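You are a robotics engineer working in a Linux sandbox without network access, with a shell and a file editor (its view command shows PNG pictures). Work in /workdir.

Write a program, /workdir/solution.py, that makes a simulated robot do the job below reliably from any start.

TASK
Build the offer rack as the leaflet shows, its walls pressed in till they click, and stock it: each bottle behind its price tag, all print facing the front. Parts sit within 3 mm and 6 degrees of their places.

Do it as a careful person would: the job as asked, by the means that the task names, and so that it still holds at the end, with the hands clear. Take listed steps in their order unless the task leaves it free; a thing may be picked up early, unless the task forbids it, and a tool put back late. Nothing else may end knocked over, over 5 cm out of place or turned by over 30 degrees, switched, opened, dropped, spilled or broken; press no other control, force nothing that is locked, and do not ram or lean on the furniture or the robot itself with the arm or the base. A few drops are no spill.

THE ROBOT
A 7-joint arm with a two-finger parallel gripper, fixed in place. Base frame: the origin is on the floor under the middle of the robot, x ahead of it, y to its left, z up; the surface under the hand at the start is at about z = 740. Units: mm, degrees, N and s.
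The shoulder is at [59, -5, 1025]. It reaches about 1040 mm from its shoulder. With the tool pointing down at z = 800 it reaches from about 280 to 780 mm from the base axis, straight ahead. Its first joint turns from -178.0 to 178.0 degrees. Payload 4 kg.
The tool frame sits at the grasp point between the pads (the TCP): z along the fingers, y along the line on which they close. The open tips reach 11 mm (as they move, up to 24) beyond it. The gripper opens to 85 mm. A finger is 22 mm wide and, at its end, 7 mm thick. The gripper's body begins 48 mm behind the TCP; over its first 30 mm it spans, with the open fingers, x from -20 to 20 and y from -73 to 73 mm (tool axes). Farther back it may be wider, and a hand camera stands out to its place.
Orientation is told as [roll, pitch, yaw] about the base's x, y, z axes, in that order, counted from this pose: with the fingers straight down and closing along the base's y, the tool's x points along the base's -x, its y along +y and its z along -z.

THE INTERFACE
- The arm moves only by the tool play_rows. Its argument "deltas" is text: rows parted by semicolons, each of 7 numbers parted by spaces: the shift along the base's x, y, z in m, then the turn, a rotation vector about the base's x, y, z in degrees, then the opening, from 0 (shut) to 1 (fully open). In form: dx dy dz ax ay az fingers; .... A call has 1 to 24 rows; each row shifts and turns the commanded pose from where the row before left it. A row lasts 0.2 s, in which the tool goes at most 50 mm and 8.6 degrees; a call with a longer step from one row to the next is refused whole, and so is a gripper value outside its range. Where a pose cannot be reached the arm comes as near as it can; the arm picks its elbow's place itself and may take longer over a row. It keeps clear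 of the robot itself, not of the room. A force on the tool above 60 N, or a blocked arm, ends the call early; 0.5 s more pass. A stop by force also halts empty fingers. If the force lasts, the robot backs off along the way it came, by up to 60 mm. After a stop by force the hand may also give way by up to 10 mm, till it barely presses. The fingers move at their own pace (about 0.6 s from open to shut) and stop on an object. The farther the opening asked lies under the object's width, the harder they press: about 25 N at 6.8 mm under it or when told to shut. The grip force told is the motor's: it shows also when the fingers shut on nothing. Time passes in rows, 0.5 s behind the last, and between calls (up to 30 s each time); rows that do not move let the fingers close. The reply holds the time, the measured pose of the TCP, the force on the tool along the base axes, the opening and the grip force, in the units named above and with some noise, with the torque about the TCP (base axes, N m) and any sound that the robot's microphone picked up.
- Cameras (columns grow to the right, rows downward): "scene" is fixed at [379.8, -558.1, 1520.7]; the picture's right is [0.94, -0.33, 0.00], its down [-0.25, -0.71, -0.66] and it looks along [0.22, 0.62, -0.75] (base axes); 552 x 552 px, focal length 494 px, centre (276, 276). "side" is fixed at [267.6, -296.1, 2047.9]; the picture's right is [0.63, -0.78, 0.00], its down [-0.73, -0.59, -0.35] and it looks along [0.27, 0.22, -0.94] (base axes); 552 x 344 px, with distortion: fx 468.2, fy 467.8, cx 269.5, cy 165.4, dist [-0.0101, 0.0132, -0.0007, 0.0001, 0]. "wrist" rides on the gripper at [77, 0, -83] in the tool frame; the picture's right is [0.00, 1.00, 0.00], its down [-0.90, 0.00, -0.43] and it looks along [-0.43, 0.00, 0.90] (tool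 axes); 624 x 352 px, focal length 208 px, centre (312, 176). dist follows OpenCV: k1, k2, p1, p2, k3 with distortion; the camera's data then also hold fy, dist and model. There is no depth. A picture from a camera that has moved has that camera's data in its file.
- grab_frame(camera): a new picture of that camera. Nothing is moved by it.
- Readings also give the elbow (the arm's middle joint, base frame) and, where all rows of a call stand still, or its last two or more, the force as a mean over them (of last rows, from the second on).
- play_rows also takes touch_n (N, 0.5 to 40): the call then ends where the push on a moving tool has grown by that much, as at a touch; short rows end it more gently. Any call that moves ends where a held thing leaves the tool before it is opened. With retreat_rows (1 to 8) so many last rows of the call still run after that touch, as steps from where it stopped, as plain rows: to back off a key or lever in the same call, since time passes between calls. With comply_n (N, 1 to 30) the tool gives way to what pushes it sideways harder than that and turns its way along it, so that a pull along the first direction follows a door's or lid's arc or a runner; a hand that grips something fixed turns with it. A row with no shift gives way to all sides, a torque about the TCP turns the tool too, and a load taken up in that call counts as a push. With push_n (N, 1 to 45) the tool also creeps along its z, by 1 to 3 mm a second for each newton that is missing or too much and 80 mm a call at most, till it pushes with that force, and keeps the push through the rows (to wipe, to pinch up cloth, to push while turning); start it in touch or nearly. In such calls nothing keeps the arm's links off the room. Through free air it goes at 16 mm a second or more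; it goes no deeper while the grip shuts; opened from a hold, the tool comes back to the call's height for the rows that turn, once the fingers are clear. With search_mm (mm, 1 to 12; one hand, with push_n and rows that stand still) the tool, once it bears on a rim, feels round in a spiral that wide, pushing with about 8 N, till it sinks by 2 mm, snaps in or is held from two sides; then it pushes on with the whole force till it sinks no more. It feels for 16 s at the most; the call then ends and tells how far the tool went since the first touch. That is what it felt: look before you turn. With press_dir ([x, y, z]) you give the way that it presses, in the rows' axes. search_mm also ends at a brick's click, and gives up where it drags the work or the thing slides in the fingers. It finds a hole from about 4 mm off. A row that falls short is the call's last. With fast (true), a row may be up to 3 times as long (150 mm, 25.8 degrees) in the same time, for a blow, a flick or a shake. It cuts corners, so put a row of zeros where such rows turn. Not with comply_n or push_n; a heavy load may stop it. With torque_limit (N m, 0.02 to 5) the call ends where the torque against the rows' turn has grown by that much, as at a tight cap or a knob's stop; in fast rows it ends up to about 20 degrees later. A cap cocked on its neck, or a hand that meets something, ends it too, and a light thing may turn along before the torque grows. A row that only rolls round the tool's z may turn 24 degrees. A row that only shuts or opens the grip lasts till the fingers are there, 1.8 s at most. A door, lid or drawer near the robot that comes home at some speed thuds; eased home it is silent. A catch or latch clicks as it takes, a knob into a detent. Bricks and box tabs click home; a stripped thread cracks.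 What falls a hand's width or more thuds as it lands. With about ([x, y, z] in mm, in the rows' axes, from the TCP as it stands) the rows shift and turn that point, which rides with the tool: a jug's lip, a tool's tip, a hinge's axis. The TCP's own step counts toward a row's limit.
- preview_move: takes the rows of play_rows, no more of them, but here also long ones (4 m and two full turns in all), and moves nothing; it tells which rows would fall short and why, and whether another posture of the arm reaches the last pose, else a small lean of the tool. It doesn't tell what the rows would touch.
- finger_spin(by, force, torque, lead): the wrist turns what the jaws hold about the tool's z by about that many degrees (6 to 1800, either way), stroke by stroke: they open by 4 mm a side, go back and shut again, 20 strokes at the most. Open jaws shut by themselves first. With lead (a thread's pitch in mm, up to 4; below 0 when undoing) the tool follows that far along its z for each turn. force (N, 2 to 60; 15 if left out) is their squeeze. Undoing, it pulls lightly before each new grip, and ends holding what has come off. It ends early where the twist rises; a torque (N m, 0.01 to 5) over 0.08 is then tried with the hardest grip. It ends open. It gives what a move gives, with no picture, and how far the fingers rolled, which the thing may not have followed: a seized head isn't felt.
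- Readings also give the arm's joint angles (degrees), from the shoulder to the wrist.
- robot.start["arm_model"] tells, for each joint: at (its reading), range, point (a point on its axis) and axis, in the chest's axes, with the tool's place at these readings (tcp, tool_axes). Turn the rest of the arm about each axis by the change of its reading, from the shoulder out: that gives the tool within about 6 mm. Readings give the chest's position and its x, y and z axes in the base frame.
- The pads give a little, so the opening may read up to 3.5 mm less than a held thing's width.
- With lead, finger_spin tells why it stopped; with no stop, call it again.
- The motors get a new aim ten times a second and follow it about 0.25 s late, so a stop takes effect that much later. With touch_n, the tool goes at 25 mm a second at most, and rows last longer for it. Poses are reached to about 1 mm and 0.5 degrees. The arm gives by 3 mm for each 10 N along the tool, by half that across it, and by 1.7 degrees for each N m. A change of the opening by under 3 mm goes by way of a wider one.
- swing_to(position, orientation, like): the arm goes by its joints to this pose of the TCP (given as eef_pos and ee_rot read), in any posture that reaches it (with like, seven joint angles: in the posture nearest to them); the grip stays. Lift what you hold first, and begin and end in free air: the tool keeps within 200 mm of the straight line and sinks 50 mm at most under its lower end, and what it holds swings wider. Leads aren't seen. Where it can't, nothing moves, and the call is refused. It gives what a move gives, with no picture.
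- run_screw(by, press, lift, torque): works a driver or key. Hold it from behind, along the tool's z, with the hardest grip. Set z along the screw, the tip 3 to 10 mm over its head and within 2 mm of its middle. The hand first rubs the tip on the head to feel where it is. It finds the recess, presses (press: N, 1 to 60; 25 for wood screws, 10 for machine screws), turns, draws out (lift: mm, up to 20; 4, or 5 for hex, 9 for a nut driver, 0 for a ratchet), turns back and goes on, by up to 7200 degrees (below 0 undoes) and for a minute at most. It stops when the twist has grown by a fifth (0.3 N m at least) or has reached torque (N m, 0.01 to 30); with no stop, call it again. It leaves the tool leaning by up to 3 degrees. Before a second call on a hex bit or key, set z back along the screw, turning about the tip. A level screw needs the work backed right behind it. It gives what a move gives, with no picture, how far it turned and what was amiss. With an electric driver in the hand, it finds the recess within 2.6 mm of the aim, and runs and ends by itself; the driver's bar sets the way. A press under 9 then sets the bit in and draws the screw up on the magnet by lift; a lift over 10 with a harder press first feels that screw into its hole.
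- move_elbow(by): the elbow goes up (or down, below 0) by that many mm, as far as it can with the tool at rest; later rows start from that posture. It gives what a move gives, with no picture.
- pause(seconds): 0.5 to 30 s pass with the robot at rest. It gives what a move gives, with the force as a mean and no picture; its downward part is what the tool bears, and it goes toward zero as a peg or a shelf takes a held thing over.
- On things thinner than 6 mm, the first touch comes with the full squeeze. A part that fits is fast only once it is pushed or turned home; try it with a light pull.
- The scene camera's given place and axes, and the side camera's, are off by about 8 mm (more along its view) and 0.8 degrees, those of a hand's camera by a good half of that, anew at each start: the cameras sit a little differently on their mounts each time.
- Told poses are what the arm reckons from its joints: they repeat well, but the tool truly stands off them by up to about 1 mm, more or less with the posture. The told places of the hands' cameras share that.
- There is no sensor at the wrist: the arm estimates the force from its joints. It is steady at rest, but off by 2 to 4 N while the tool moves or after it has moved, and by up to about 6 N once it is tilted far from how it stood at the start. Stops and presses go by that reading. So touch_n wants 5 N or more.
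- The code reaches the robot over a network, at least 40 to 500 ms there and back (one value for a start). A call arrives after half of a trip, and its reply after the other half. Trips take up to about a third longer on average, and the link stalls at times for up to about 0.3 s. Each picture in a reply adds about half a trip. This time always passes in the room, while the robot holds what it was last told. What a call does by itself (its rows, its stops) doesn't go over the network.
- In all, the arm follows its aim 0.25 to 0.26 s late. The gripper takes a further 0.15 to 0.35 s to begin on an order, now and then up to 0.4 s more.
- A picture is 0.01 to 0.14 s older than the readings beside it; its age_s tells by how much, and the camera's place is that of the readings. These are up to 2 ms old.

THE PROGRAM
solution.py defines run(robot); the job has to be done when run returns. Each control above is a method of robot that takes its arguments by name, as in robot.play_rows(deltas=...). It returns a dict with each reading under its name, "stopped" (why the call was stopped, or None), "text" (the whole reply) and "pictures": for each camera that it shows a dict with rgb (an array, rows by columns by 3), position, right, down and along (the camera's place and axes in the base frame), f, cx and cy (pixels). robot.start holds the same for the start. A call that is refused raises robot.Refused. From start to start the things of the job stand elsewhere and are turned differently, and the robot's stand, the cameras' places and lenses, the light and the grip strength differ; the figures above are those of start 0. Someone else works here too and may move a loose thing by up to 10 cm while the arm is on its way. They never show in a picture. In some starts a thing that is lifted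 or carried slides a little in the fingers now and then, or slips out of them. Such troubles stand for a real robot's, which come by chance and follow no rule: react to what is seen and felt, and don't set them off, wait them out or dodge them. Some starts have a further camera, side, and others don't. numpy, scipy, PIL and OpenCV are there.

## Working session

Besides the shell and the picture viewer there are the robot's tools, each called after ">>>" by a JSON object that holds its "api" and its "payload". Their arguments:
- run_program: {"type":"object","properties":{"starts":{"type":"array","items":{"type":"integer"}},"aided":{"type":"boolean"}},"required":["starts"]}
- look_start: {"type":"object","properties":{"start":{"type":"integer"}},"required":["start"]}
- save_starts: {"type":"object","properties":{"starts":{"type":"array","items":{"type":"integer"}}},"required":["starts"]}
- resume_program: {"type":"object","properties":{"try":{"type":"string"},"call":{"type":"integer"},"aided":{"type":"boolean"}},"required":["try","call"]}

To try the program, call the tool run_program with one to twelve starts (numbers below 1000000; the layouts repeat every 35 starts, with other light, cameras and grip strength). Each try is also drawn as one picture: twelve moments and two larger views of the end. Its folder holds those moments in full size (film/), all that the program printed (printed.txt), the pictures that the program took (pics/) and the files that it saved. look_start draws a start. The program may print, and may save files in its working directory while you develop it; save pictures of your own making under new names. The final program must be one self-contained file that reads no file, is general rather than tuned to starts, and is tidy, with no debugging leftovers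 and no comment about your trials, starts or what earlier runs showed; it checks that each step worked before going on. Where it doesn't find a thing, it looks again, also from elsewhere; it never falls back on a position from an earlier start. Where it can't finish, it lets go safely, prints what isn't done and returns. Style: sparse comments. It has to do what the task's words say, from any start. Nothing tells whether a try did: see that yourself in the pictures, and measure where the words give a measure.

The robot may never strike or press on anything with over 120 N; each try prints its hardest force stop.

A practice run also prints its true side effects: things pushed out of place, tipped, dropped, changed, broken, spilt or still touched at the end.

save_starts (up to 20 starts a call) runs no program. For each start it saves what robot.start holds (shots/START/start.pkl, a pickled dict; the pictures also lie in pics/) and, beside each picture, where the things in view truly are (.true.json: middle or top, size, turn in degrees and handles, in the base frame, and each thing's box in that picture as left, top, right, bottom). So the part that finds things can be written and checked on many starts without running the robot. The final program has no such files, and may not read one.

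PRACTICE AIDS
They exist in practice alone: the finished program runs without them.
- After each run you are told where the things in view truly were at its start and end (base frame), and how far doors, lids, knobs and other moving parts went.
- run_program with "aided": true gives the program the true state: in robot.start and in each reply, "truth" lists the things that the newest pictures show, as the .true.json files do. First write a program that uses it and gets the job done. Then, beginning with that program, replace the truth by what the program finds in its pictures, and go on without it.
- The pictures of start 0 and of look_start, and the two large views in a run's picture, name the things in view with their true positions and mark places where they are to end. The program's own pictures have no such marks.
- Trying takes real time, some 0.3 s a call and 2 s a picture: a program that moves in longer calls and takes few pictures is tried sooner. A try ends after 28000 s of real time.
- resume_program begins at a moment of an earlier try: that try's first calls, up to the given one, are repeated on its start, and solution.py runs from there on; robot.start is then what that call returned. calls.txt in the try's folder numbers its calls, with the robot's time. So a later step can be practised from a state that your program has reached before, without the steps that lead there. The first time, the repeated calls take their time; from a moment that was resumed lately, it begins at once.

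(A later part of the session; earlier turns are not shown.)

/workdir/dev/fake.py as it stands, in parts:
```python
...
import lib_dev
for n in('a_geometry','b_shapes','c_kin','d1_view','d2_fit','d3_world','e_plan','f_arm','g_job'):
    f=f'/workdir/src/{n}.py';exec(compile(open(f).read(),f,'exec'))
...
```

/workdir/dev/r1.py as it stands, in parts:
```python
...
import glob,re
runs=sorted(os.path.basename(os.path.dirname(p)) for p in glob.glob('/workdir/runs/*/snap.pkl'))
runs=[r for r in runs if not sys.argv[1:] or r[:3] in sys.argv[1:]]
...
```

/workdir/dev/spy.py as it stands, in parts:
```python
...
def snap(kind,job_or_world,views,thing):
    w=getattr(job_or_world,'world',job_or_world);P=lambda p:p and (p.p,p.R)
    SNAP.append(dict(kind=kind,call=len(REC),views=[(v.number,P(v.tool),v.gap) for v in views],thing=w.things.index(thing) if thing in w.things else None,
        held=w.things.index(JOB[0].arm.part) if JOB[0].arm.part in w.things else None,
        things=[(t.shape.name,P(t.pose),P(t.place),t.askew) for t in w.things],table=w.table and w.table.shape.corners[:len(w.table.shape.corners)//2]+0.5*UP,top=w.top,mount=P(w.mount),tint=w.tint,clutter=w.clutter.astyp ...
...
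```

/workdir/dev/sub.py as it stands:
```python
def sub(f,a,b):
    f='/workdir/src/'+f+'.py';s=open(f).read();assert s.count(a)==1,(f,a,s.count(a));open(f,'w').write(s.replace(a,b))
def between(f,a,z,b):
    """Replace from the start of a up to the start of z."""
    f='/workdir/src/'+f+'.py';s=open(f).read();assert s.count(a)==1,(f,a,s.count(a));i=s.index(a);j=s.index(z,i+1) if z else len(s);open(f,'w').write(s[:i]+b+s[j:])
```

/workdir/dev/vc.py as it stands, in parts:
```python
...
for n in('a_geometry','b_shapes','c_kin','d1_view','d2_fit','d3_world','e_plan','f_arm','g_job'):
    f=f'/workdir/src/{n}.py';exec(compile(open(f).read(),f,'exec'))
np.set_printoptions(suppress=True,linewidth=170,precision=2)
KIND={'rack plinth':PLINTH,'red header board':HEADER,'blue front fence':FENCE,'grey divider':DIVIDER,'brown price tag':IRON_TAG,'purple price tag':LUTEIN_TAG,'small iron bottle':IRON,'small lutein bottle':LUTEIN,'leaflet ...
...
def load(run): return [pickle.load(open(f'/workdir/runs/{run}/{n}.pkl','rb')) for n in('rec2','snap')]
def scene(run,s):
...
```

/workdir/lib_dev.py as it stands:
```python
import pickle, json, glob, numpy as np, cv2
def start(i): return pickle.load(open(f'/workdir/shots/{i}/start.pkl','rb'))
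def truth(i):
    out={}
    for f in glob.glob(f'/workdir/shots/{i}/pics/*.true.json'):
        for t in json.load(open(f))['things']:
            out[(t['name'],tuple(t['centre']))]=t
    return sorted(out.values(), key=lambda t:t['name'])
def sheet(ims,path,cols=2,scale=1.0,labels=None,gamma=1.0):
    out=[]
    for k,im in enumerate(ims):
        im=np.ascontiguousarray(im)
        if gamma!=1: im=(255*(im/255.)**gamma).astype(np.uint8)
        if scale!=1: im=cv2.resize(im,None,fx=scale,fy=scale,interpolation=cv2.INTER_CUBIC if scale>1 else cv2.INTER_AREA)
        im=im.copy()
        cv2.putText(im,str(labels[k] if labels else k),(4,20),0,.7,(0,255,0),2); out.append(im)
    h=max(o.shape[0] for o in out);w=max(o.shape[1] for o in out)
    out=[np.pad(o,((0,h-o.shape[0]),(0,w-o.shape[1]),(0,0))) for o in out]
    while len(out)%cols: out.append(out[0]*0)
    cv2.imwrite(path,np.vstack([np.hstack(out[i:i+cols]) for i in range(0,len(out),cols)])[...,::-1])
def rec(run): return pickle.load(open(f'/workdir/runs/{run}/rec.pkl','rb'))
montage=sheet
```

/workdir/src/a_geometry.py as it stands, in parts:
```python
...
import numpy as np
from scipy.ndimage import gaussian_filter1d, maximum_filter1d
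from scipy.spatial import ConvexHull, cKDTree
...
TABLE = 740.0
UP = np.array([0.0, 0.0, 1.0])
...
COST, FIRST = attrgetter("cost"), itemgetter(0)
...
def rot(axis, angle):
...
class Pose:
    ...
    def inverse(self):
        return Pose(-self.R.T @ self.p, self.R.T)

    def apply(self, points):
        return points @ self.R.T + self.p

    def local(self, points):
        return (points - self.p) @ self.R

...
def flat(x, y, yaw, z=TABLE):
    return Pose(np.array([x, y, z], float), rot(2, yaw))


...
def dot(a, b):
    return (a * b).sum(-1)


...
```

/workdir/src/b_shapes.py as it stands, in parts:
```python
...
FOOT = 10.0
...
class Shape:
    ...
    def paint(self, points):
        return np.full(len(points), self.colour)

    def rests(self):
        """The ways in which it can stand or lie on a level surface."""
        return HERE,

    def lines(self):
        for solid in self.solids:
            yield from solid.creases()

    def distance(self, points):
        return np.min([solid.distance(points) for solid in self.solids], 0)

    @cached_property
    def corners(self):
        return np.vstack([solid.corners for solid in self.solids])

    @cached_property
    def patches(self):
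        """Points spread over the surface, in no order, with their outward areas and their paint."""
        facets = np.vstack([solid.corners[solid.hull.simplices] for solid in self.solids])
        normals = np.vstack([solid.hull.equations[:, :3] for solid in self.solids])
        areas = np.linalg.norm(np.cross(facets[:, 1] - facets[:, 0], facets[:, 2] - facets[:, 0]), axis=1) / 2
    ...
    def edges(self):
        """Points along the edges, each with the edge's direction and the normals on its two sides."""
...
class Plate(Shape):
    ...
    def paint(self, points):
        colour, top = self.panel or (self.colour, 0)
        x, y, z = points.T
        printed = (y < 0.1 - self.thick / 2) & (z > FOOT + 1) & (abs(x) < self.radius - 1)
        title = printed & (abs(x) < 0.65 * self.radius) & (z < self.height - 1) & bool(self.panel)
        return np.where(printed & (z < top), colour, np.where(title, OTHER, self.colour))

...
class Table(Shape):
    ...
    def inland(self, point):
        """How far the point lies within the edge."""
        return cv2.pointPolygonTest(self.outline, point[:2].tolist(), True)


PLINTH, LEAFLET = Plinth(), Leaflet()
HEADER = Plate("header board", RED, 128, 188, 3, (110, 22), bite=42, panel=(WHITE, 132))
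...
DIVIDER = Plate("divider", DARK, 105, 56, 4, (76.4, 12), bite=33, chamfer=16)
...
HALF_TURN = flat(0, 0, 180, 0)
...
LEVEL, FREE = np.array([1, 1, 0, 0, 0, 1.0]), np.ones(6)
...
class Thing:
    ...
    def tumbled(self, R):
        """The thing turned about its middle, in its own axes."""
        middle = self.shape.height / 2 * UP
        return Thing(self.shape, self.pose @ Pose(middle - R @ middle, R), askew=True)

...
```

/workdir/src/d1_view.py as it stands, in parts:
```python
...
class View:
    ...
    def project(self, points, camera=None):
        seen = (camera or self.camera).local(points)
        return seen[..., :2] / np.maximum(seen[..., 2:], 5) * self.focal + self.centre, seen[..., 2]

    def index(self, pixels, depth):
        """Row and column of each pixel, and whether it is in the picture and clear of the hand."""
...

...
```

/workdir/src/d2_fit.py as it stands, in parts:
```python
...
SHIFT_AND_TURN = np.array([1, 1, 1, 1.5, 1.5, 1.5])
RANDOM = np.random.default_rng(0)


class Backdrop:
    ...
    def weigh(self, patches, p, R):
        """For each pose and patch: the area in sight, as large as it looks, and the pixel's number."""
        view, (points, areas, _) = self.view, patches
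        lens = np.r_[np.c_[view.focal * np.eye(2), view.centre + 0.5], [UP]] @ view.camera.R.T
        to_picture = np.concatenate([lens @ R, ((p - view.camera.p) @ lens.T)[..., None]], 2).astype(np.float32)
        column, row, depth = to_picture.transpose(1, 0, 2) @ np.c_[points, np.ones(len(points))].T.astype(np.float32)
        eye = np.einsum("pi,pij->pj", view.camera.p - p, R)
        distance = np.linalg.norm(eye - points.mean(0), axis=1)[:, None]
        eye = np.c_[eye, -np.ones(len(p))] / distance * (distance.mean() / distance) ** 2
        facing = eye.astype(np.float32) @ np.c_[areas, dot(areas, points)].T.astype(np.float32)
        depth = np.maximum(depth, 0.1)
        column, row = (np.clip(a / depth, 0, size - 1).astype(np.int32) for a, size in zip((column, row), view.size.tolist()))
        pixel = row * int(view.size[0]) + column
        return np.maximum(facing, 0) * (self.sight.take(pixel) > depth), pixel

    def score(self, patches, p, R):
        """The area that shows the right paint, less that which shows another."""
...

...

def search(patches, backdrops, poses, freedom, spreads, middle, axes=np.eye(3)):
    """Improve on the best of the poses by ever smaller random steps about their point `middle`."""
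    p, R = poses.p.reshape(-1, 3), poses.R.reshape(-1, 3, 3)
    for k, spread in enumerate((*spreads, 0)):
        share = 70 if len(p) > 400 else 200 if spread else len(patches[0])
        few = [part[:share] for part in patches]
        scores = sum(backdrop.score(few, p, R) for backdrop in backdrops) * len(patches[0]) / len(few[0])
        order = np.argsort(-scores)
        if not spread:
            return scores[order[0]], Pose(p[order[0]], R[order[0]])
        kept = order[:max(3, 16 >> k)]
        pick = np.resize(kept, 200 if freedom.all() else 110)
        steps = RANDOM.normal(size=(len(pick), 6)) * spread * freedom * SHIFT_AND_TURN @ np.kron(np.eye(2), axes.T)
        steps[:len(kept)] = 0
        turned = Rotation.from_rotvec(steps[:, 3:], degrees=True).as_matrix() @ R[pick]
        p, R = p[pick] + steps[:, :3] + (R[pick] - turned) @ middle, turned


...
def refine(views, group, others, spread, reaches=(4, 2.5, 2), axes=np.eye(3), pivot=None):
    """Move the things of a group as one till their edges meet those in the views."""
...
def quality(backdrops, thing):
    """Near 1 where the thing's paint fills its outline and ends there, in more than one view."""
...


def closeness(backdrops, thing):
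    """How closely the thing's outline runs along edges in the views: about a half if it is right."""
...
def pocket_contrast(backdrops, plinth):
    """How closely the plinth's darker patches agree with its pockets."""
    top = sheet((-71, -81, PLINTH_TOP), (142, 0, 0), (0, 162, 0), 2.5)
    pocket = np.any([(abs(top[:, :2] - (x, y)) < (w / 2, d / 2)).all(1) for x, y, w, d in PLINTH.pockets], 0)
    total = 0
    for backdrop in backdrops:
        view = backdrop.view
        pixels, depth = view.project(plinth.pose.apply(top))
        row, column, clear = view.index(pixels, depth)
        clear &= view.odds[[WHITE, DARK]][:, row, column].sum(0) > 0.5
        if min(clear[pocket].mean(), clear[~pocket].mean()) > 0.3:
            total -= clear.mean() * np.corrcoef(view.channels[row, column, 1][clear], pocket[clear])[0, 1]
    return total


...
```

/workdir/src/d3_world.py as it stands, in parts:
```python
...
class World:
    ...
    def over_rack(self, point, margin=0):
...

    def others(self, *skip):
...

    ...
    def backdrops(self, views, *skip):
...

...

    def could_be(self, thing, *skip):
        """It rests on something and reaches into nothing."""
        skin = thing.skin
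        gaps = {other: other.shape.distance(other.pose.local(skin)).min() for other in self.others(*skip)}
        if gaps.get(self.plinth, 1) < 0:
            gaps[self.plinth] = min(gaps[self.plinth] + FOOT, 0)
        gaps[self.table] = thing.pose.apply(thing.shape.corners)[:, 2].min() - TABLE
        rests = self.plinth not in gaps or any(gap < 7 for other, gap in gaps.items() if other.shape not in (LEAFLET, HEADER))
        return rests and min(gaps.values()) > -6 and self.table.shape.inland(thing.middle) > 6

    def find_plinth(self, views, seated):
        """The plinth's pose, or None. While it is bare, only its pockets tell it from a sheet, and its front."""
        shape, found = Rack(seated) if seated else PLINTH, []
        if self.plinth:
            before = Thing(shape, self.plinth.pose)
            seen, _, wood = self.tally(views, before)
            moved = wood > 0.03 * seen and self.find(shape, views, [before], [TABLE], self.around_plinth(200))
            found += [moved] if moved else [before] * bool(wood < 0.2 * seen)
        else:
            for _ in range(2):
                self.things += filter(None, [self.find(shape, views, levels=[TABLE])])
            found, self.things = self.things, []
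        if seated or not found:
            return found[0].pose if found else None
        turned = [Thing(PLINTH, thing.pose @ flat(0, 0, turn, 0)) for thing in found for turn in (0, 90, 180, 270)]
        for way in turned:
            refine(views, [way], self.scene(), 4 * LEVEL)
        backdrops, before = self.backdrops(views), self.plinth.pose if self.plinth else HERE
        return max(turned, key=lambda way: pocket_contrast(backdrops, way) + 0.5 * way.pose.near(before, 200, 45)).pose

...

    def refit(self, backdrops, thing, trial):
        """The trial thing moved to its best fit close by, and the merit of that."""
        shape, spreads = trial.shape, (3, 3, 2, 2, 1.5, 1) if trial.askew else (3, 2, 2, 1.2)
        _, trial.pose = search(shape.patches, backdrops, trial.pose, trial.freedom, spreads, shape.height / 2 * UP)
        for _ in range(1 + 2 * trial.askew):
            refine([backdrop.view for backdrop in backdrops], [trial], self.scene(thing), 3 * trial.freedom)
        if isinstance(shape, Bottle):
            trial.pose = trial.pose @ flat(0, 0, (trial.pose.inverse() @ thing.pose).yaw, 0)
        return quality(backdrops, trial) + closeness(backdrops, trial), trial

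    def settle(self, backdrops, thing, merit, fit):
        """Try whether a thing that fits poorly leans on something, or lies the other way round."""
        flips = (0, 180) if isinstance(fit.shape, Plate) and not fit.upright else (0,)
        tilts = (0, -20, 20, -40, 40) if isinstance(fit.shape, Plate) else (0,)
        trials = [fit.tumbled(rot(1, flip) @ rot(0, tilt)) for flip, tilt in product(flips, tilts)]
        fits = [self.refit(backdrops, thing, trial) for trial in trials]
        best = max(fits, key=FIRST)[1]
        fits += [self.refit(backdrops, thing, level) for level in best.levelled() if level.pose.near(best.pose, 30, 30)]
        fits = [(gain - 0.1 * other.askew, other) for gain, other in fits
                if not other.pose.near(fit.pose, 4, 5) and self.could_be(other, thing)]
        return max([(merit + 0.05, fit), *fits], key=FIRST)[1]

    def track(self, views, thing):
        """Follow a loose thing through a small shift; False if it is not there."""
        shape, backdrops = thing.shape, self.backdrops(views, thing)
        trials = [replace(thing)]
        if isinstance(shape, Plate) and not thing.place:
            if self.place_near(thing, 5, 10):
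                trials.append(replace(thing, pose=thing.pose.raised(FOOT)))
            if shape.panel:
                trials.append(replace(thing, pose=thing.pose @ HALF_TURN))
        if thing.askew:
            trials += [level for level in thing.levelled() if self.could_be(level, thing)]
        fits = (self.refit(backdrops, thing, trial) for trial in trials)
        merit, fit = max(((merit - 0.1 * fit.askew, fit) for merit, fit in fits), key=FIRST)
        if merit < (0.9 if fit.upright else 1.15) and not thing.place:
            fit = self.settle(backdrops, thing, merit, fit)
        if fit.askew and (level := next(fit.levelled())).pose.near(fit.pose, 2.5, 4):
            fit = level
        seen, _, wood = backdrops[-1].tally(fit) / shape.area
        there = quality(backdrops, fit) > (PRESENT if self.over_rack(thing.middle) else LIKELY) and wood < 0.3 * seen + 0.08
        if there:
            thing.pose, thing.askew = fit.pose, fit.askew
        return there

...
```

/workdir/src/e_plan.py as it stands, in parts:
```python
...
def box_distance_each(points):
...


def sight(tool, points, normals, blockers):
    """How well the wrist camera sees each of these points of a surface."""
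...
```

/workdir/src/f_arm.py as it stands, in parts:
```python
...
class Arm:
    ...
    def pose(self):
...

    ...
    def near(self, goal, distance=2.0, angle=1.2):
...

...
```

View /tmp/a.png

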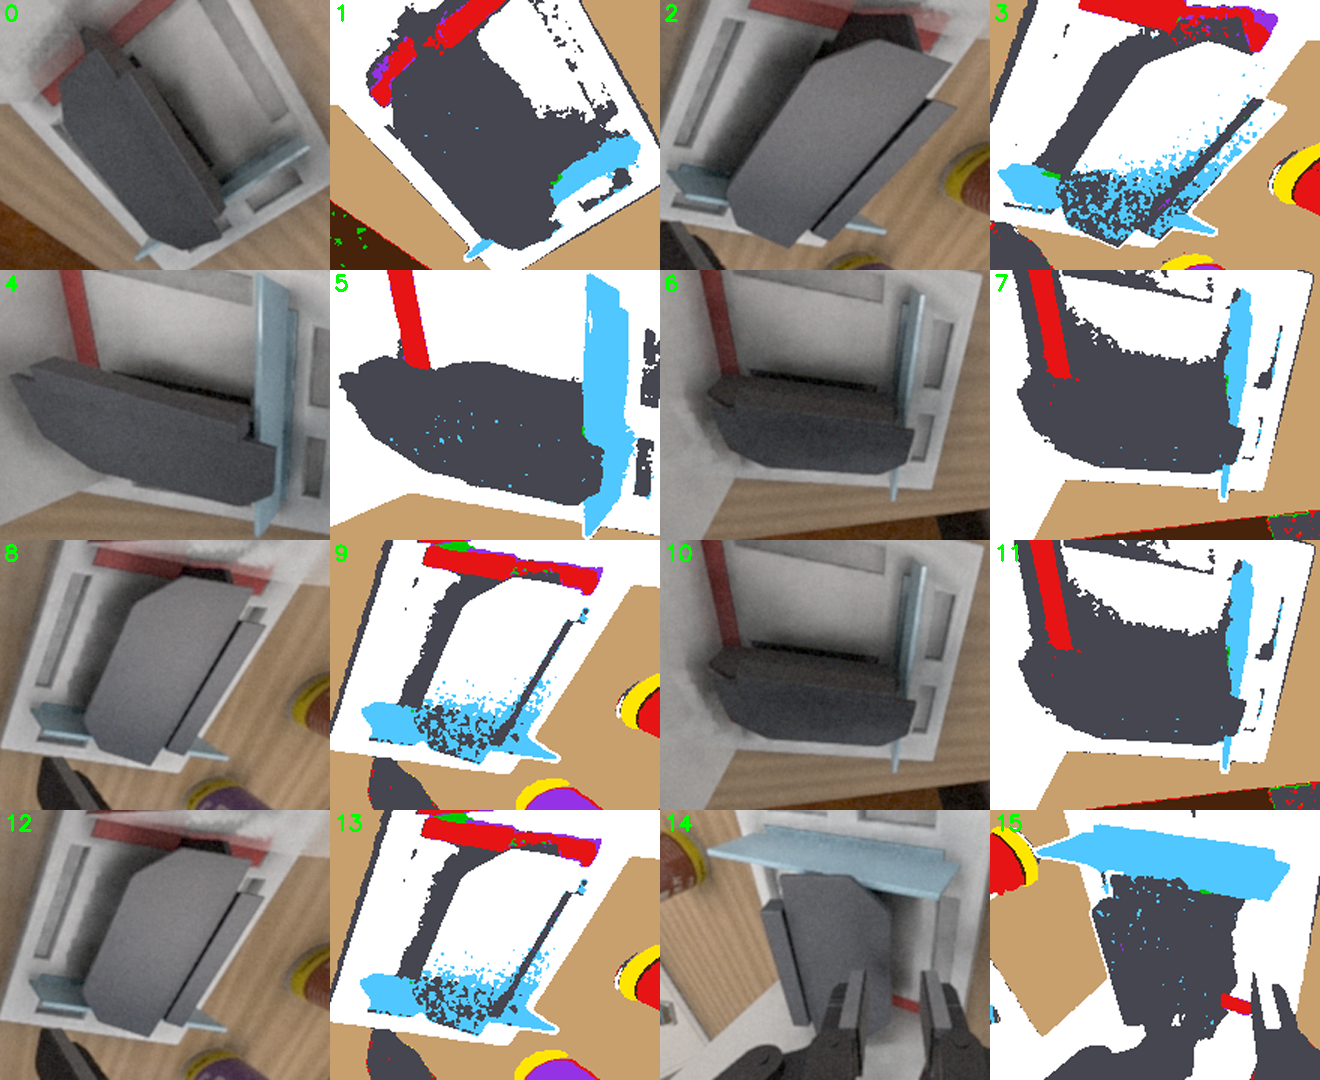

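```bash
cd /workdir && cat > dev/m5.py <<'EOF'
exec(open('/workdir/dev/vc.py').read())
run='025_start301'
def truth_pose(w,views,bd):
    t=max((t for v in views for t in v.truth if 'div' in t['name']),key=lambda t:t['tilt'])
    c=[]
    for s,y in product((1,-1),(90,270)):
        R=rot(2,t['yaw']+y)@rot(0,s*t['tilt']);th=Thing(DIVIDER,Pose(np.array(t['centre'])-R@(28*UP),R),askew=True)
        for _ in range(2): refine(views,[th],w.scene(*[x for x in w.loose if x.shape is DIVIDER and w.over_rack(x.middle,20)]),3*FREE)
        c.append((closeness(bd,th),th))
    return max(c,key=FIRST)[1],t
if __name__=='__main__':
  for s in load(run)[1][2:14]:
    w,views,th,held=scene(run,s)
    th=next((t for t in w.loose if t.shape is DIVIDER and w.over_rack(t.middle,20)),None)
    if th is None: continue
    bd=w.backdrops(views,th)
    tr,t=truth_pose(w,views,bd)
    sc=lambda x:round(float(sum(b.score(DIVIDER.patches,x.pose.p[None],x.pose.R[None])[0] for b in bd)))
    print(s['kind'],s['call'],len(views),'true e',(tr.middle-t['centre']).round(1),f'q {quality(bd,tr):.2f} c {closeness(bd,tr):.2f} s {sc(tr)} could {w.could_be(tr,th)} | believed q {quality(bd,th):.2f} c {closeness(bd,th):.2f} s {sc(th)}')
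EOF
OMP_NUM_THREADS=1 python3 dev/m5.py
```

```text
survey 37 16 true e [1.2 0.1 0.2] q 0.41 c 0.30 s 4586 could True | believed q 0.34 c 0.07 s 6391
confirm 44 3 true e [1.  0.2 0.5] q 0.58 c 0.35 s 2913 could True | believed q 0.56 c 0.15 s 3395
confirm 81 2 true e [1.2 0.  0.1] q 0.44 c 0.36 s 886 could True | believed q 0.38 c 0.17 s 1619
confirm 85 3 true e [ 0.7  0.3 -0.4] q 0.44 c 0.32 s 1735 could True | believed q 0.48 c 0.14 s 2653
survey 100 7 true e [ 0.6 -1.  -0. ] q 0.44 c 0.34 s 859 could True | believed q 0.36 c 0.21 s 1750
confirm 106 2 true e [ 1.4 -0.2 -0.2] q 0.43 c 0.36 s 907 could True | believed q 0.52 c 0.30 s 2305
confirm 111 3 true e [ 1.3 -0.   0.2] q 0.53 c 0.39 s 2008 could True | believed q 0.33 c 0.19 s 2742
survey 126 7 true e [ 0.7 -0.8 -0.2] q 0.42 c 0.34 s 942 could True | believed q 0.40 c 0.16 s 1363
confirm 133 2 true e [ 1.7 -0.3 -0.1] q 0.36 c 0.31 s 327 could True | believed q 0.35 c 0.10 s 1104
confirm 138 3 true e [ 1.5 -0.1 -0. ] q 0.52 c 0.37 s 1687 could True | believed q 0.33 c 0.18 s 2354
```

```bash
cd /workdir && cat > dev/m6.py <<'EOF'
__name__='x'
exec(open('/workdir/dev/m5.py').read())
class Grain:
    def __init__(s,backdrop,blur):
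        s.backdrop=backdrop;view=backdrop.view
        image=np.log(cv2.GaussianBlur(view.channels,(0,0),0.9)+10)
        slope=(cv2.Sobel(image,-1,1,0)+1j*cv2.Sobel(image,-1,0,1))/8
        grain=(slope**2).mean(2);grain/=abs(grain)+C0**2
        known=cv2.morphologyEx(np.uint8(backdrop.paint+1),cv2.MORPH_GRADIENT,np.ones((2,2)))>0
        grain*=view.open*~np.repeat(np.repeat(known,2,0),2,1)
        s.grain=(cv2.GaussianBlur(grain.real,(0,0),blur)+1j*cv2.GaussianBlur(grain.imag,(0,0),blur)).ravel().astype(np.complex64)*blur
    def score(s,edges,p,R):
        view=s.backdrop.view
        (pixels,depth),(further,_)=(view.project(np.einsum('pij,sj->psi',R,x,optimize=True)+p[:,None]) for x in (edges[0],edges[0]+edges[1]))
        row,column,_=view.index(pixels,depth);at=row*view.size[0]+column
        t=(further-pixels)@(1,-1j)*depth/view.focal
        return -((s.grain[at]*t*t).real/np.maximum(abs(t),.2)*(s.backdrop.sight[at]>depth)).sum(1)
C0=0.04
e=DIVIDER.edges;order=np.random.default_rng(0).permutation(e.shape[1]);EDG=e[:2,order]
print(e.shape)
for s in load(run)[1][2:14]:
    w,views,th,held=scene(run,s)
    th=next((t for t in w.loose if t.shape is DIVIDER and w.over_rack(t.middle,20)),None)
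    if th is None: continue
    bd=w.backdrops(views,th)
    tr,t=truth_pose(w,views,bd)
    t0=time.time()
    G=[Grain(b,2.5) for b in bd];sc=lambda x:round(float(sum(g.score(EDG,x.p[None],x.R[None])[0] for g in G)))
    res=[]
    for k in range(12):
        R=Rotation.from_quat(RANDOM.normal(size=(3000,4))).as_matrix()
        p=th.middle+RANDOM.normal(size=(3000,3))*18-R@(28*UP)
        res.append(search(EDG,G,Pose(p,R),FREE,(7,6,5,4,3,2,1.2),28*UP))
    res.sort(key=lambda r:-r[0])
    print(s['kind'],s['call'],'true',sc(tr.pose),'believed',sc(th.pose),[(round(a),round(float(np.linalg.norm(b.apply(28*UP)-tr.middle)))) for a,b in res[:6]],round(time.time()-t0,1),flush=True)
EOF
OMP_NUM_THREADS=1 python3 dev/m6.py
```

```text
(4, 250, 3)
survey 37 true 1469 believed 610 [(1728, 50), (1725, 50), (1724, 52), (1717, 50), (1714, 51), (1705, 54)] 6.1
confirm 44 true 546 believed 126 [(576, 2), (552, 38), (547, 32), (546, 32), (544, 33), (539, 33)] 1.3
confirm 81 true 378 believed 196 [(446, 22), (445, 21), (445, 22), (444, 21), (444, 21), (443, 21)] 0.8
confirm 85 true 468 believed 193 [(527, 23), (505, 14), (505, 9), (505, 9), (503, 10), (491, 20)] 1.3
survey 100 true 462 believed 235 [(681, 67), (617, 59), (616, 59), (616, 58), (615, 59), (615, 59)] 2.7
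confirm 106 true 418 believed 197 [(441, 22), (440, 22), (440, 21), (439, 22), (439, 21), (438, 21)] 0.8
confirm 111 true 516 believed 188 [(484, 10), (480, 11), (474, 10), (474, 11), (470, 19), (469, 20)] 1.2
survey 126 true 477 believed 428 [(614, 59), (614, 60), (613, 59), (612, 60), (611, 60), (600, 45)] 2.6
confirm 133 true 427 believed 225 [(446, 18), (445, 17), (445, 18), (444, 18), (444, 17), (443, 18)] 0.8
confirm 138 true 533 believed 164 [(494, 18), (493, 17), (492, 16), (492, 18), (491, 10), (491, 10)] 1.2
```

```bash
cd /workdir && cat > dev/m6.py <<'EOF'
__name__='x'
exec(open('/workdir/dev/m5.py').read())
LAM,BLUR,C0,N=map(float,sys.argv[1:5])
class Grain:
    def __init__(s,backdrop,blur):
        s.backdrop=backdrop;view=backdrop.view
        image=np.log(cv2.GaussianBlur(view.channels,(0,0),0.9)+10)
        slope=(cv2.Sobel(image,-1,1,0)+1j*cv2.Sobel(image,-1,0,1))/8
        grain=(slope**2).mean(2);grain/=abs(grain)+C0**2
        known=cv2.morphologyEx(np.uint8(backdrop.paint+1),cv2.MORPH_GRADIENT,np.ones((3,3)))>0
        grain*=view.open*~np.repeat(np.repeat(known,2,0),2,1)
        s.grain=(cv2.GaussianBlur(grain.real,(0,0),blur)+1j*cv2.GaussianBlur(grain.imag,(0,0),blur)).ravel().astype(np.complex64)*blur
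    def score(s,few,p,R):
        view=s.backdrop.view;points,along,a,b=EDG[:,:len(few[0])]
        (pixels,depth),(further,_)=(view.project(np.einsum('pij,sj->psi',R,x,optimize=True)+p[:,None]) for x in (points,points+along))
        eye=np.einsum("pi,pij->pj",view.camera.p-p,R)
        rim=(eye@a.T-dot(a,points))*(eye@b.T-dot(b,points))<0
        row,column,_=view.index(pixels,depth);at=row*view.size[0]+column
        t=(further-pixels)@(1,-1j)*depth/view.focal
        return -LAM*((s.grain[at]*t*t).real/np.maximum(abs(t),.2)*rim*(s.backdrop.sight[at]>depth)).sum(1)*len(few[0])/len(points)
e=DIVIDER.edges;order=np.random.default_rng(0).permutation(e.shape[1]);EDG=e[:,order]
hit=0
for s in load(run)[1][2:14]:
    w,views,th,held=scene(run,s)
    th=next((t for t in w.loose if t.shape is DIVIDER and w.over_rack(t.middle,20)),None)
    if th is None: continue
    bd=w.backdrops(views,th)
    tr,t=truth_pose(w,views,bd)
    t0=time.time()
    G=[Grain(b,BLUR) for b in bd]+bd;sc=lambda x:round(float(sum(g.score(DIVIDER.patches,x.p[None],x.R[None])[0] for g in G)))
    res=[]
    for k in range(int(N)):
        R=Rotation.from_quat(RANDOM.normal(size=(600,4))).as_matrix()
        p=th.middle+RANDOM.normal(size=3)*15+RANDOM.normal(size=(600,3))*8-R@(28*UP)
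        a,b=search(DIVIDER.patches,G,Pose(p,R),FREE,(7,6,5,4,3,2,1.2),28*UP)
        x=Thing(DIVIDER,b,askew=True)
        for _ in range(2): refine(views,[x],w.scene(th),3*FREE)
        res.append((quality(bd,x)+2*closeness(bd,x)-.3*(not w.could_be(x,th)),a,x.pose))
    res.sort(key=lambda r:-r[0]);hit+=res[0][2].near(tr.pose,4,8) or (res[0][2]@HALF_TURN).near(tr.pose,4,8)
    print(s['kind'],s['call'],'true',sc(tr.pose),round(quality(bd,tr)+2*closeness(bd,tr),2),'believed',sc(th.pose),[(round(float(m),2),round(a),round(float(np.linalg.norm(b.apply(28*UP)-tr.middle)))) for m,a,b in res[:4]],round(time.time()-t0,1),flush=True)
print('hits',hit)
EOF
export OMP_NUM_THREADS=1; python3 dev/m6.py 12 2.5 0.04 16 > /tmp/o1 & python3 dev/m6.py 30 2.5 0.04 16 > /tmp/o2; wait; cat /tmp/o1 /tmp/o2
```

```text
survey 37 true 20404 1.01 believed 12897 [(0.81, 22067, 9), (0.8, 21742, 8), (0.8, 21836, 9), (0.71, 22420, 7)] 7.7
confirm 44 true 9259 1.28 believed 5245 [(1.12, 9151, 2), (1.02, 8208, 32), (1.0, 8268, 18), (0.85, 9188, 32)] 1.6
confirm 81 true 5218 1.15 believed 3932 [(1.07, 5923, 8), (1.05, 6049, 8), (1.05, 5424, 9), (1.04, 5690, 16)] 1.2
confirm 85 true 6824 1.08 believed 5093 [(0.9, 7513, 8), (0.9, 7467, 8), (0.9, 7494, 8), (0.88, 6503, 21)] 1.7
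survey 100 true 5349 1.12 believed 4091 [(0.92, 7417, 38), (0.88, 7445, 36), (0.88, 7412, 37), (0.87, 7456, 37)] 3.7
confirm 106 true 5804 1.14 believed 4557 [(1.05, 5465, 8), (1.04, 6570, 34), (1.01, 6533, 34), (1.01, 6607, 34)] 1.1
confirm 111 true 8013 1.32 believed 4946 [(1.04, 7303, 9), (1.01, 7344, 9), (0.98, 7176, 10), (0.96, 7369, 10)] 1.6
survey 126 true 5609 1.1 believed 6517 [(0.89, 5590, 13), (0.87, 7447, 36), (0.84, 7049, 21), (0.83, 7138, 19)] 3.4
confirm 133 true 5453 0.98 believed 3271 [(1.15, 5320, 20), (1.07, 5395, 19), (1.01, 4933, 25), (1.0, 5584, 9)] 1.2
confirm 138 true 8010 1.27 believed 4311 [(0.92, 7156, 9), (0.88, 6497, 23), (0.82, 6546, 37), (0.81, 7394, 35)] 1.8
hits 1
survey 37 true 44130 1.01 believed 22656 [(0.69, 48766, 7), (0.68, 48696, 7), (0.68, 48824, 7), (0.68, 48129, 6)] 7.8
confirm 44 true 18777 1.28 believed 8021 [(1.27, 19141, 0), (0.86, 17661, 7), (0.84, 17547, 34), (0.83, 18109, 34)] 1.7
confirm 81 true 11716 1.15 believed 7401 [(1.13, 11617, 0), (1.07, 12542, 8), (1.06, 12642, 8), (1.06, 12515, 8)] 1.1
confirm 85 true 14457 1.08 believed 8752 [(0.9, 15595, 8), (0.9, 15692, 8), (0.89, 15465, 8), (0.89, 15387, 8)] 1.6
survey 100 true 12083 1.12 believed 7602 [(0.95, 15496, 5), (0.91, 15493, 7), (0.86, 15483, 21), (0.84, 15569, 20)] 3.7
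confirm 106 true 13150 1.14 believed 7936 [(1.07, 12958, 9), (1.07, 12451, 9), (1.06, 12491, 33), (1.04, 13136, 33)] 1.2
confirm 111 true 17020 1.32 believed 8251 [(1.32, 17361, 0), (1.09, 13739, 9), (0.99, 14698, 34), (0.94, 15204, 33)] 1.6
survey 126 true 12610 1.1 believed 14247 [(0.95, 15863, 5), (0.87, 15974, 20), (0.86, 15783, 20), (0.85, 15925, 19)] 3.5
confirm 133 true 13142 0.98 believed 6522 [(1.02, 12532, 9), (0.99, 12502, 9), (0.97, 11403, 1), (0.97, 12202, 9)] 1.2
confirm 138 true 17494 1.27 believed 7245 [(1.25, 17503, 0), (0.92, 14471, 9), (0.81, 14215, 35), (0.8, 15144, 8)] 1.7
hits 4
```

```bash
cd /workdir && cp -r src src_old11 && cat > dev/m7.py <<'EOF'
"""Re-runs track on every snapshot in which a loose thing is over the rack: m7.py SRC SHAPE PREFIXES"""
import sys;SRC=sys.argv[1];WHAT=sys.argv[2]
exec(open('/workdir/dev/vc.py').read().replace("/workdir/src/","/workdir/"+SRC+"/"))
import glob
runs=sorted(os.path.basename(os.path.dirname(p)) for p in glob.glob('/workdir/runs/*/snap.pkl'))
good=n=0
for run in [r for r in runs if any(r.startswith(a) for a in sys.argv[3:])]:
    k=0
    for s in load(run)[1]:
        if s['kind']!='confirm' or s['thing'] is None: continue
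        name,(p,R),pl,a=s['things'][s['thing']]
        if WHAT not in name or pl or name=='plinth': continue
        P=Pose(*next(t[1] for t in s['things'] if t[0]=='plinth'))
        if box_distance_each(P.local((p+R[:,2]*25)[None]))[0]>20: continue
        k+=1
        if k>8: break
        w,views,th,held=scene(run,s)
        c=[t for v in views[::-1] for t in v.truth if KIND.get(t['name']) is th.shape and not any(np.linalg.norm(x.middle-t['centre'])<5 for x in w.seated)]
        t=min(c,key=lambda t:np.linalg.norm(t['centre']-th.middle),default=None)
        if t is None: continue
        t0=time.time();ok=w.track(views,th);tilt=np.degrees(np.arccos(np.clip(th.pose.R[2,2],-1,1)))
        e=np.linalg.norm(th.middle-t['centre']);g=ok and e<4 and abs(tilt-t['tilt'])<8;good+=g;n+=1
        print('ok ' if g else 'BAD',run,s['call'],len(views),name[:8],ok,f'e {e:.1f} tilt {tilt:.0f}/{t["tilt"]} {time.time()-t0:.1f}s',flush=True)
print(good,'of',n)
EOF
export OMP_NUM_THREADS=1; python3 dev/m7.py src_old11 divider 01 02 2>&1 | tail -60
```

```text
BAD 017_start135 148 2 divider True e 24.3 tilt 95/60 0.3s
BAD 017_start135 161 3 divider True e 30.0 tilt 82/60 0.5s
BAD 017_start135 185 2 divider True e 19.2 tilt 50/38 0.3s
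BAD 017_start135 218 2 divider True e 6.2 tilt 19/22 0.2s
ok  017_start135 248 2 divider True e 2.7 tilt 95/90 0.3s
ok  017_start135 259 3 divider True e 2.6 tilt 95/90 0.5s
BAD 018_start140 282 2 divider True e 14.1 tilt 95/62 0.3s
ok  018_start140 309 2 divider True e 1.1 tilt 61/62 0.3s
BAD 018_start140 321 3 divider True e 13.5 tilt 95/62 0.5s
ok  018_start144 370 2 divider True e 0.3 tilt 0/0 0.0s
ok  018_start144 373 3 divider True e 0.4 tilt 0/0 0.1s
ok  018_start167 211 2 divider True e 1.4 tilt 0/0 0.0s
ok  018_start167 216 3 divider True e 1.6 tilt 0/0 0.1s
ok  019_start149 323 2 divider True e 1.9 tilt 0/0 0.1s
ok  019_start149 328 3 divider True e 1.2 tilt 0/0 0.4s
BAD 025_start301 44 3 divider True e 35.6 tilt 131/108 0.5s
BAD 025_start301 81 2 divider True e 26.9 tilt 4/112 0.2s
BAD 025_start301 85 3 divider True e 27.6 tilt 6/112 0.5s
BAD 025_start301 106 2 divider True e 29.4 tilt 0/112 0.2s
BAD 025_start301 111 3 divider True e 17.7 tilt 69/112 0.3s
BAD 025_start301 133 2 divider True e 28.1 tilt 1/112 0.2s
BAD 025_start301 138 3 divider True e 43.6 tilt 0/112 0.3s
BAD 025_start301 160 2 divider True e 28.6 tilt 7/112 0.2s
ok  026_start246 159 3 divider True e 0.9 tilt 36/36 0.6s
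ok  026_start246 164 4 divider True e 0.9 tilt 36/36 0.8s
ok  026_start246 245 2 divider True e 0.2 tilt 0/0 0.0s
ok  026_start246 250 3 divider True e 0.3 tilt 0/0 0.1s
ok  026_start251 394 2 divider True e 2.0 tilt 0/0 0.0s
ok  026_start251 411 2 divider True e 2.1 tilt 0/0 0.0s
ok  026_start251 428 2 divider True e 1.9 tilt 0/0 0.0s
ok  026_start251 445 2 divider True e 2.1 tilt 0/0 0.0s
ok  026_start251 462 2 divider True e 2.1 tilt 0/0 0.0s
ok  026_start251 479 2 divider True e 2.0 tilt 0/0 0.0s
ok  026_start251 496 2 divider True e 2.1 tilt 0/0 0.0s
ok  026_start251 513 2 divider True e 2.1 tilt 0/0 0.0s
ok  026_start262 307 2 divider True e 1.6 tilt 0/0 0.0s
ok  026_start262 312 3 divider True e 1.0 tilt 0/0 0.1s
BAD 026_start266 163 2 divider True e 4.5 tilt 26/18 0.2s
BAD 026_start266 167 3 divider False e 7.6 tilt 31/18 0.4s
ok  026_start266 187 2 divider True e 2.8 tilt 18/18 0.2s
ok  026_start266 203 3 divider True e 3.0 tilt 89/87 0.6s
ok  026_start266 258 3 divider True e 0.5 tilt 125/123 0.1s
ok  026_start266 285 3 divider True e 0.8 tilt 124/123 0.1s
ok  026_start266 315 3 divider True e 1.1 tilt 125/123 0.6s
ok  026_start266 326 4 divider True e 0.9 tilt 124/123 0.8s
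BAD 026_start270 292 3 divider False e 852.3 tilt 81/95 0.5s
BAD 026_start270 316 3 divider False e 851.8 tilt 74/95 0.6s
ok  026_start277 247 2 divider True e 0.4 tilt 0/0 0.0s
ok  026_start277 250 3 divider True e 0.2 tilt 0/0 0.1s
31 of 49
```

```bash
cd /workdir && cat > /tmp/e3.py <<'EOF'
exec(open('/workdir/dev/sub.py').read())
sub('d2_fit','''def search(patches, backdrops, poses,''','''class Grain:
    """Scores poses by how their outline runs along crisp edges of a view, which shade lacks and glare spares."""

    def __init__(self, backdrop, shape):
        self.backdrop, self.edges = backdrop, RANDOM.permutation(shape.edges, 1)
        image = np.log(cv2.GaussianBlur(backdrop.view.channels, (0, 0), 0.9) + 10)
        grain = ((cv2.Sobel(image, -1, 1, 0) + 1j * cv2.Sobel(image, -1, 0, 1)) ** 2).mean(2)
        known = cv2.morphologyEx(np.uint8(backdrop.paint + 1), cv2.MORPH_GRADIENT, np.ones((3, 3))) > 0
        grain *= backdrop.view.open * ~np.repeat(np.repeat(known, 2, 0), 2, 1) / (abs(grain) + 0.1)
        self.grain = gaussian_filter(grain, BLUR).ravel() * BLUR

    def score(self, patches, p, R):
        view, (points, along, a, b) = self.backdrop.view, self.edges[:, :len(patches[0])]
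        (pixels, depth), (further, _) = (view.project(x @ R.mT + p[:, None]) for x in (points, points + along))
        eye = np.einsum("pi,pij->pj", view.camera.p - p, R)
        row, column, _ = view.index(pixels, depth)
        pixel, tangent = row * view.size[0] + column, (further - pixels) @ (1, -1j) * depth / view.focal
        rim = ((eye @ a.T - dot(a, points)) * (eye @ b.T - dot(b, points)) < 0) & (self.backdrop.sight[pixel] > depth)
        agreement = -(self.grain[pixel] * tangent ** 2).real / np.maximum(abs(tangent), 0.2)
        return LAM * len(patches[0]) * (agreement * rim).mean(1)


def search(patches, backdrops, poses,''')
sub('d2_fit','RANDOM = np.random.default_rng(0)\n','RANDOM = np.random.default_rng(0)\nimport os;LAM,BLUR,WC,NS=map(float,os.environ.get("P","30 2.5 2 24").split())\n')
sub('a_geometry','import gaussian_filter1d,','import gaussian_filter, gaussian_filter1d,')
between('d3_world','    def refit(self','    def settle(self','''    def in_shade(self, thing):
        """On and beside the white plinth, shade looks like a divider and glare hides one."""
        return thing.shape is DIVIDER and not thing.place and self.over_rack(thing.middle, 20)

    def refit(self, backdrops, thing, trial, judges=()):
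        """The trial thing moved to its best fit close by, and the merit of that."""
        shape, spreads = trial.shape, (3, 3, 2, 2, 1.5, 1) if trial.askew else (3, 2, 2, 1.2)
        _, trial.pose = search(shape.patches, [*backdrops, *judges], trial.pose, trial.freedom, spreads, shape.height / 2 * UP)
        for _ in range(1 + 2 * trial.askew):
            refine([backdrop.view for backdrop in backdrops], [trial], self.scene(thing), 3 * trial.freedom)
        if isinstance(shape, Bottle):
            trial.pose = trial.pose @ flat(0, 0, (trial.pose.inverse() @ thing.pose).yaw, 0)
        return quality(backdrops, trial) + closeness(backdrops, trial), trial

    def by_edges(self, backdrops, thing, fit):
        """Search widely round a doubtful fit, trusting edges more than paint."""
        shape, middle = fit.shape, fit.shape.height / 2 * UP
        judges = [Grain(backdrop, shape) for backdrop in backdrops]

        def merit(trial):
            return quality(backdrops, trial) + WC * closeness(backdrops, trial) - 0.4 * (not self.could_be(trial, thing))

        trials = []
        for _ in range(int(NS)):
            R = Rotation.from_quat(RANDOM.normal(size=(600, 4))).as_matrix()
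            start = Pose(RANDOM.normal(RANDOM.normal(fit.middle, 15), 8, (600, 3)) - R @ middle, R)
            pose = search(shape.patches, backdrops + judges, start, FREE, (7, 6, 5, 4), middle)[1]
            trials.append(self.refit(backdrops, thing, Thing(shape, pose, askew=True), judges)[1])
        trials = sorted(trials + [fit], key=merit)[-4:]
        trials += [self.refit(backdrops, thing, trial.tumbled(rot(1, flip)), judges)[1] for trial in trials for flip in (0, 180)]
        return max(trials + [fit], key=lambda trial: merit(trial) - 0.1 * trial.askew + 0.05 * (trial is fit))

''')
sub('d3_world','''            fit = self.settle(backdrops, thing, merit, fit)
''','''            fit = self.settle(backdrops, thing, merit, fit)
            if self.in_shade(fit):
                fit = self.by_edges(backdrops, thing, fit)
''')
between('d3_world','    def could_be(self','    def find_plinth','''    def could_be(self, thing, *skip):
        """It rests on something and reaches into nothing."""
        skin = thing.skin
        gaps = {other: other.shape.depth(other.pose.local(skin)) for other in self.others(*skip)}
        gaps[self.table] = thing.pose.apply(thing.shape.corners)[:, 2].min() - TABLE
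        rests = self.plinth not in gaps or any(gap < 7 for other, gap in gaps.items() if other.shape not in (LEAFLET, HEADER))
        return rests and min(gaps.values()) > -6 and self.table.shape.inland(thing.middle) > 6

'''.replace('.depth(','.gap('))
sub('b_shapes','''    @cached_property
    def corners(self):''','''    def gap(self, skin):
        """The room between the shape and another thing's skin; below 0 by as much as they reach into each other."""
        return self.distance(skin).min()

    @cached_property
    def corners(self):''')
sub('b_shapes','''    def rests(self):
        tilt = 90''','''    def gap(self, skin):
        x, y, z = skin.T
        close = y[(abs(x) < self.radius - 10) & (z > FOOT) & (z < self.height - 8) & (abs(y) < 12)]
        through = min(close.max(initial=0), -close.min(initial=0))
        return -through if through else super().gap(skin)

    def rests(self):
        tilt = 90''')
sub('b_shapes','''    def lines(self):
        yield from super().lines()
        for x, y, width, depth in self.pockets:''','''    def over_pocket(self, points, margin=0):
        return np.any([(abs(points[:, :2] - (x, y)) < np.divide(size, 2) + margin).all(1) for x, y, *size in self.pockets], 0)

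    def gap(self, skin):
        gaps = self.distance(skin)
        return np.minimum(gaps + FOOT * self.over_pocket(skin, 4), np.maximum(gaps, 0)).min()

    def lines(self):
        yield from super().lines()
        for x, y, width, depth in self.pockets:''')
sub('d2_fit','''    pocket = np.any([(abs(top[:, :2] - (x, y)) < (w / 2, d / 2)).all(1) for x, y, w, d in PLINTH.pockets], 0)
    total = 0
''','''    pocket, total = PLINTH.over_pocket(top), 0
''')
EOF
python3 /tmp/e3.py; export OMP_NUM_THREADS=1; R="017_start135 018_start140 018_start144 018_start167 019_start149 025 026_start246 026_start262 026_start266 026_start277"; echo "$R" > /tmp/R
P="30 2.5 2 24" python3 dev/m7.py src divider $R > /tmp/o1 2>&1 & P="30 2.5 3 24" python3 dev/m7.py src divider $R > /tmp/o2 2>&1; wait; paste <(cut -c1-75 /tmp/o1) <(awk '{print $1,$6,$8,$10}' /tmp/o2); tail -1 /tmp/o2
```

```text
ok  017_start135 148 2 divider True e 1.5 tilt 59/60 3.9s	ok True 1.5 59/60
ok  017_start135 161 3 divider True e 1.5 tilt 59/60 6.0s	ok True 1.5 59/60
ok  017_start135 185 2 divider True e 1.5 tilt 38/38 4.0s	ok True 1.5 37/38
BAD 017_start135 218 2 divider True e 4.4 tilt 136/22 4.0s	BAD True 4.4 136/22
ok  017_start135 248 2 divider True e 0.9 tilt 91/90 4.1s	ok True 0.9 91/90
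ok  017_start135 259 3 divider True e 1.0 tilt 90/90 5.7s	ok True 1.0 90/90
ok  018_start140 282 2 divider True e 1.4 tilt 61/62 4.0s	ok True 1.4 61/62
ok  018_start140 309 2 divider True e 1.1 tilt 61/62 3.8s	ok True 1.1 61/62
ok  018_start140 321 3 divider True e 1.1 tilt 61/62 5.5s	ok True 1.1 61/62
ok  018_start144 370 2 divider True e 0.3 tilt 0/0 0.0s	ok True 0.3 0/0
ok  018_start144 373 3 divider True e 0.4 tilt 0/0 0.1s	ok True 0.4 0/0
ok  018_start167 211 2 divider True e 1.5 tilt 0/0 0.0s	ok True 1.5 0/0
ok  018_start167 216 3 divider True e 1.6 tilt 0/0 0.1s	ok True 1.6 0/0
ok  019_start149 323 2 divider True e 1.5 tilt 0/0 0.1s	ok True 1.5 0/0
ok  019_start149 328 3 divider True e 1.2 tilt 2/0 5.4s	ok True 1.2 2/0
ok  025_start301 44 3 divider True e 1.1 tilt 109/108 5.4s	ok True 1.1 109/108
BAD 025_start301 81 2 divider True e 8.0 tilt 113/112 3.4s	BAD True 8.0 113/112
ok  025_start301 85 3 divider True e 0.8 tilt 114/112 5.1s	ok True 0.8 114/112
BAD 025_start301 106 2 divider True e 8.6 tilt 122/112 3.2s	BAD True 8.6 121/112
ok  025_start301 111 3 divider True e 1.3 tilt 113/112 5.2s	ok True 1.3 113/112
ok  025_start301 133 2 divider True e 1.6 tilt 113/112 3.8s	ok True 1.7 112/112
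ok  025_start301 138 3 divider True e 1.5 tilt 113/112 5.7s	ok True 1.5 113/112
BAD 025_start301 160 2 divider True e 8.5 tilt 116/112 3.8s	BAD True 8.5 116/112
ok  026_start246 159 3 divider True e 0.9 tilt 36/36 6.3s	ok True 0.9 36/36
ok  026_start246 164 4 divider True e 0.9 tilt 36/36 8.2s	ok True 0.9 36/36
ok  026_start246 245 2 divider True e 0.2 tilt 0/0 0.1s	ok True 0.2 0/0
ok  026_start246 250 3 divider True e 0.3 tilt 0/0 0.1s	ok True 0.3 0/0
ok  026_start262 307 2 divider True e 1.7 tilt 0/0 0.0s	ok True 1.7 0/0
ok  026_start262 312 3 divider True e 1.0 tilt 0/0 0.1s	ok True 1.0 0/0
ok  026_start266 163 2 divider True e 1.1 tilt 18/18 4.5s	ok True 1.1 18/18
ok  026_start266 167 3 divider True e 1.1 tilt 18/18 6.7s	ok True 1.1 18/18
ok  026_start266 187 2 divider True e 0.9 tilt 18/18 4.3s	ok True 0.9 18/18
ok  026_start266 203 3 divider True e 0.8 tilt 86/87 6.4s	ok True 0.8 86/87
ok  026_start266 258 3 divider True e 0.5 tilt 125/123 0.2s	ok True 0.5 125/123
ok  026_start266 285 3 divider True e 0.8 tilt 124/123 0.2s	ok True 0.8 124/123
ok  026_start266 315 3 divider True e 1.1 tilt 125/123 7.1s	ok True 1.1 125/123
ok  026_start266 326 4 divider True e 0.9 tilt 124/123 9.0s	ok True 0.9 124/123
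ok  026_start277 247 2 divider True e 0.4 tilt 0/0 0.0s	ok True 0.4 0/0
ok  026_start277 250 3 divider True e 0.2 tilt 0/0 0.1s	ok True 0.2 0/0
35 of 39	35   
35 of 39
```

```bash
cd /workdir && sed -e 's/        if box_distance_each.*continue/        if R[2,2]>.99 and not a and (NAMED[name].height==85 or box_distance_each(P.local((p+R[:,2]*25)[None]))[0]>20 or "price" in name and min(np.linalg.norm(P.local(p)-q.p) for _,q in STEPS)<5): continue/' -e 's/if k>8/if k>12/' -e 's/if WHAT not in name/if WHAT in name/' dev/m7.py > dev/m8.py
export OMP_NUM_THREADS=1; python3 dev/m8.py src xxx 017 018 019 020 021 022 024 026 > /tmp/o1 2>&1 & python3 dev/m8.py src_old11 xxx 017 018 019 020 021 022 024 026 > /tmp/o2 2>&1; wait; grep -v "^ok" /tmp/o1; echo; grep -v "^ok" /tmp/o2
```

```text
BAD 017_start127 56 2 header b True e 5.1 tilt 93/90 0.5s
BAD 017_start127 83 3 header b True e 5.0 tilt 93/90 0.7s
BAD 017_start127 112 3 header b True e 5.0 tilt 93/90 0.7s
BAD 017_start132 431 2 front fe False e 205.1 tilt 69/0 0.4s
BAD 017_start135 148 2 divider True e 16.1 tilt 122/60 3.9s
BAD 017_start135 199 2 divider False e 158.9 tilt 95/22 0.3s
BAD 017_start135 218 2 divider True e 3.2 tilt 136/22 3.8s
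BAD 017_start135 231 2 divider False e 118.3 tilt 21/90 0.3s
BAD 018_start142 112 2 divider True e 10.9 tilt 65/79 0.3s
BAD 018_start142 125 3 divider True e 1.4 tilt 97/79 0.5s
BAD 018_start142 147 2 divider True e 2.4 tilt 95/79 0.4s
BAD 018_start142 181 2 divider True e 4.7 tilt 100/79 0.3s
BAD 018_start142 194 3 divider True e 2.4 tilt 97/79 0.5s
BAD 018_start142 216 2 divider True e 7.0 tilt 48/79 0.3s
BAD 018_start142 228 3 divider True e 1.3 tilt 90/79 0.5s
BAD 019_start148 314 3 lutein p False e 41.4 tilt 100/100 0.5s
BAD 019_start148 359 3 lutein p False e 38.5 tilt 100/100 0.5s
BAD 019_start148 404 3 lutein p False e 39.5 tilt 94/100 0.4s
BAD 019_start148 449 3 lutein p False e 38.8 tilt 100/100 0.4s
BAD 021_start189 188 4 divider False e 1.1 tilt 95/95 0.7s
BAD 026_start259 507 3 lutein p True e 3.0 tilt 100/90 0.1s
BAD 026_start270 292 3 divider False e 852.3 tilt 81/95 5.9s
BAD 026_start270 316 3 divider False e 851.8 tilt 74/95 5.5s
279 of 302

BAD 017_start127 56 2 header b True e 5.1 tilt 93/90 0.5s
BAD 017_start127 83 3 header b True e 5.0 tilt 93/90 0.7s
BAD 017_start127 112 3 header b True e 5.0 tilt 93/90 0.7s
BAD 017_start132 431 2 front fe False e 205.1 tilt 69/0 0.4s
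BAD 017_start135 148 2 divider True e 22.6 tilt 95/60 0.4s
BAD 017_start135 161 3 divider True e 22.3 tilt 67/60 0.5s
BAD 017_start135 185 2 divider True e 16.4 tilt 49/38 0.3s
BAD 017_start135 199 2 divider False e 158.9 tilt 95/22 0.3s
BAD 017_start135 218 2 divider True e 4.6 tilt 18/22 0.2s
BAD 017_start135 231 2 divider False e 118.3 tilt 21/90 0.3s
BAD 018_start140 309 2 divider True e 13.5 tilt 95/62 0.4s
BAD 018_start142 112 2 divider True e 1.4 tilt 97/79 0.4s
BAD 018_start142 125 3 divider True e 7.0 tilt 78/79 0.5s
BAD 018_start142 147 2 divider True e 6.8 tilt 82/79 0.3s
BAD 018_start142 181 2 divider True e 7.2 tilt 65/79 0.3s
BAD 018_start142 194 3 divider True e 6.9 tilt 85/79 0.5s
BAD 018_start142 216 2 divider True e 1.4 tilt 95/79 0.3s
BAD 019_start148 314 3 lutein p False e 41.4 tilt 100/100 0.4s
BAD 019_start148 359 3 lutein p False e 38.5 tilt 100/100 0.4s
BAD 019_start148 404 3 lutein p False e 39.5 tilt 94/100 0.4s
BAD 019_start148 449 3 lutein p False e 38.8 tilt 100/100 0.4s
BAD 021_start189 188 4 divider False e 1.1 tilt 95/95 0.7s
BAD 026_start251 73 3 header b True e 61.9 tilt 94/93 0.7s
BAD 026_start259 507 3 lutein p True e 3.0 tilt 100/90 0.1s
BAD 026_start266 167 3 divider False e 7.6 tilt 31/18 0.3s
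BAD 026_start270 292 3 divider False e 852.3 tilt 81/95 0.5s
BAD 026_start270 316 3 divider False e 851.8 tilt 74/95 0.6s
275 of 302
```

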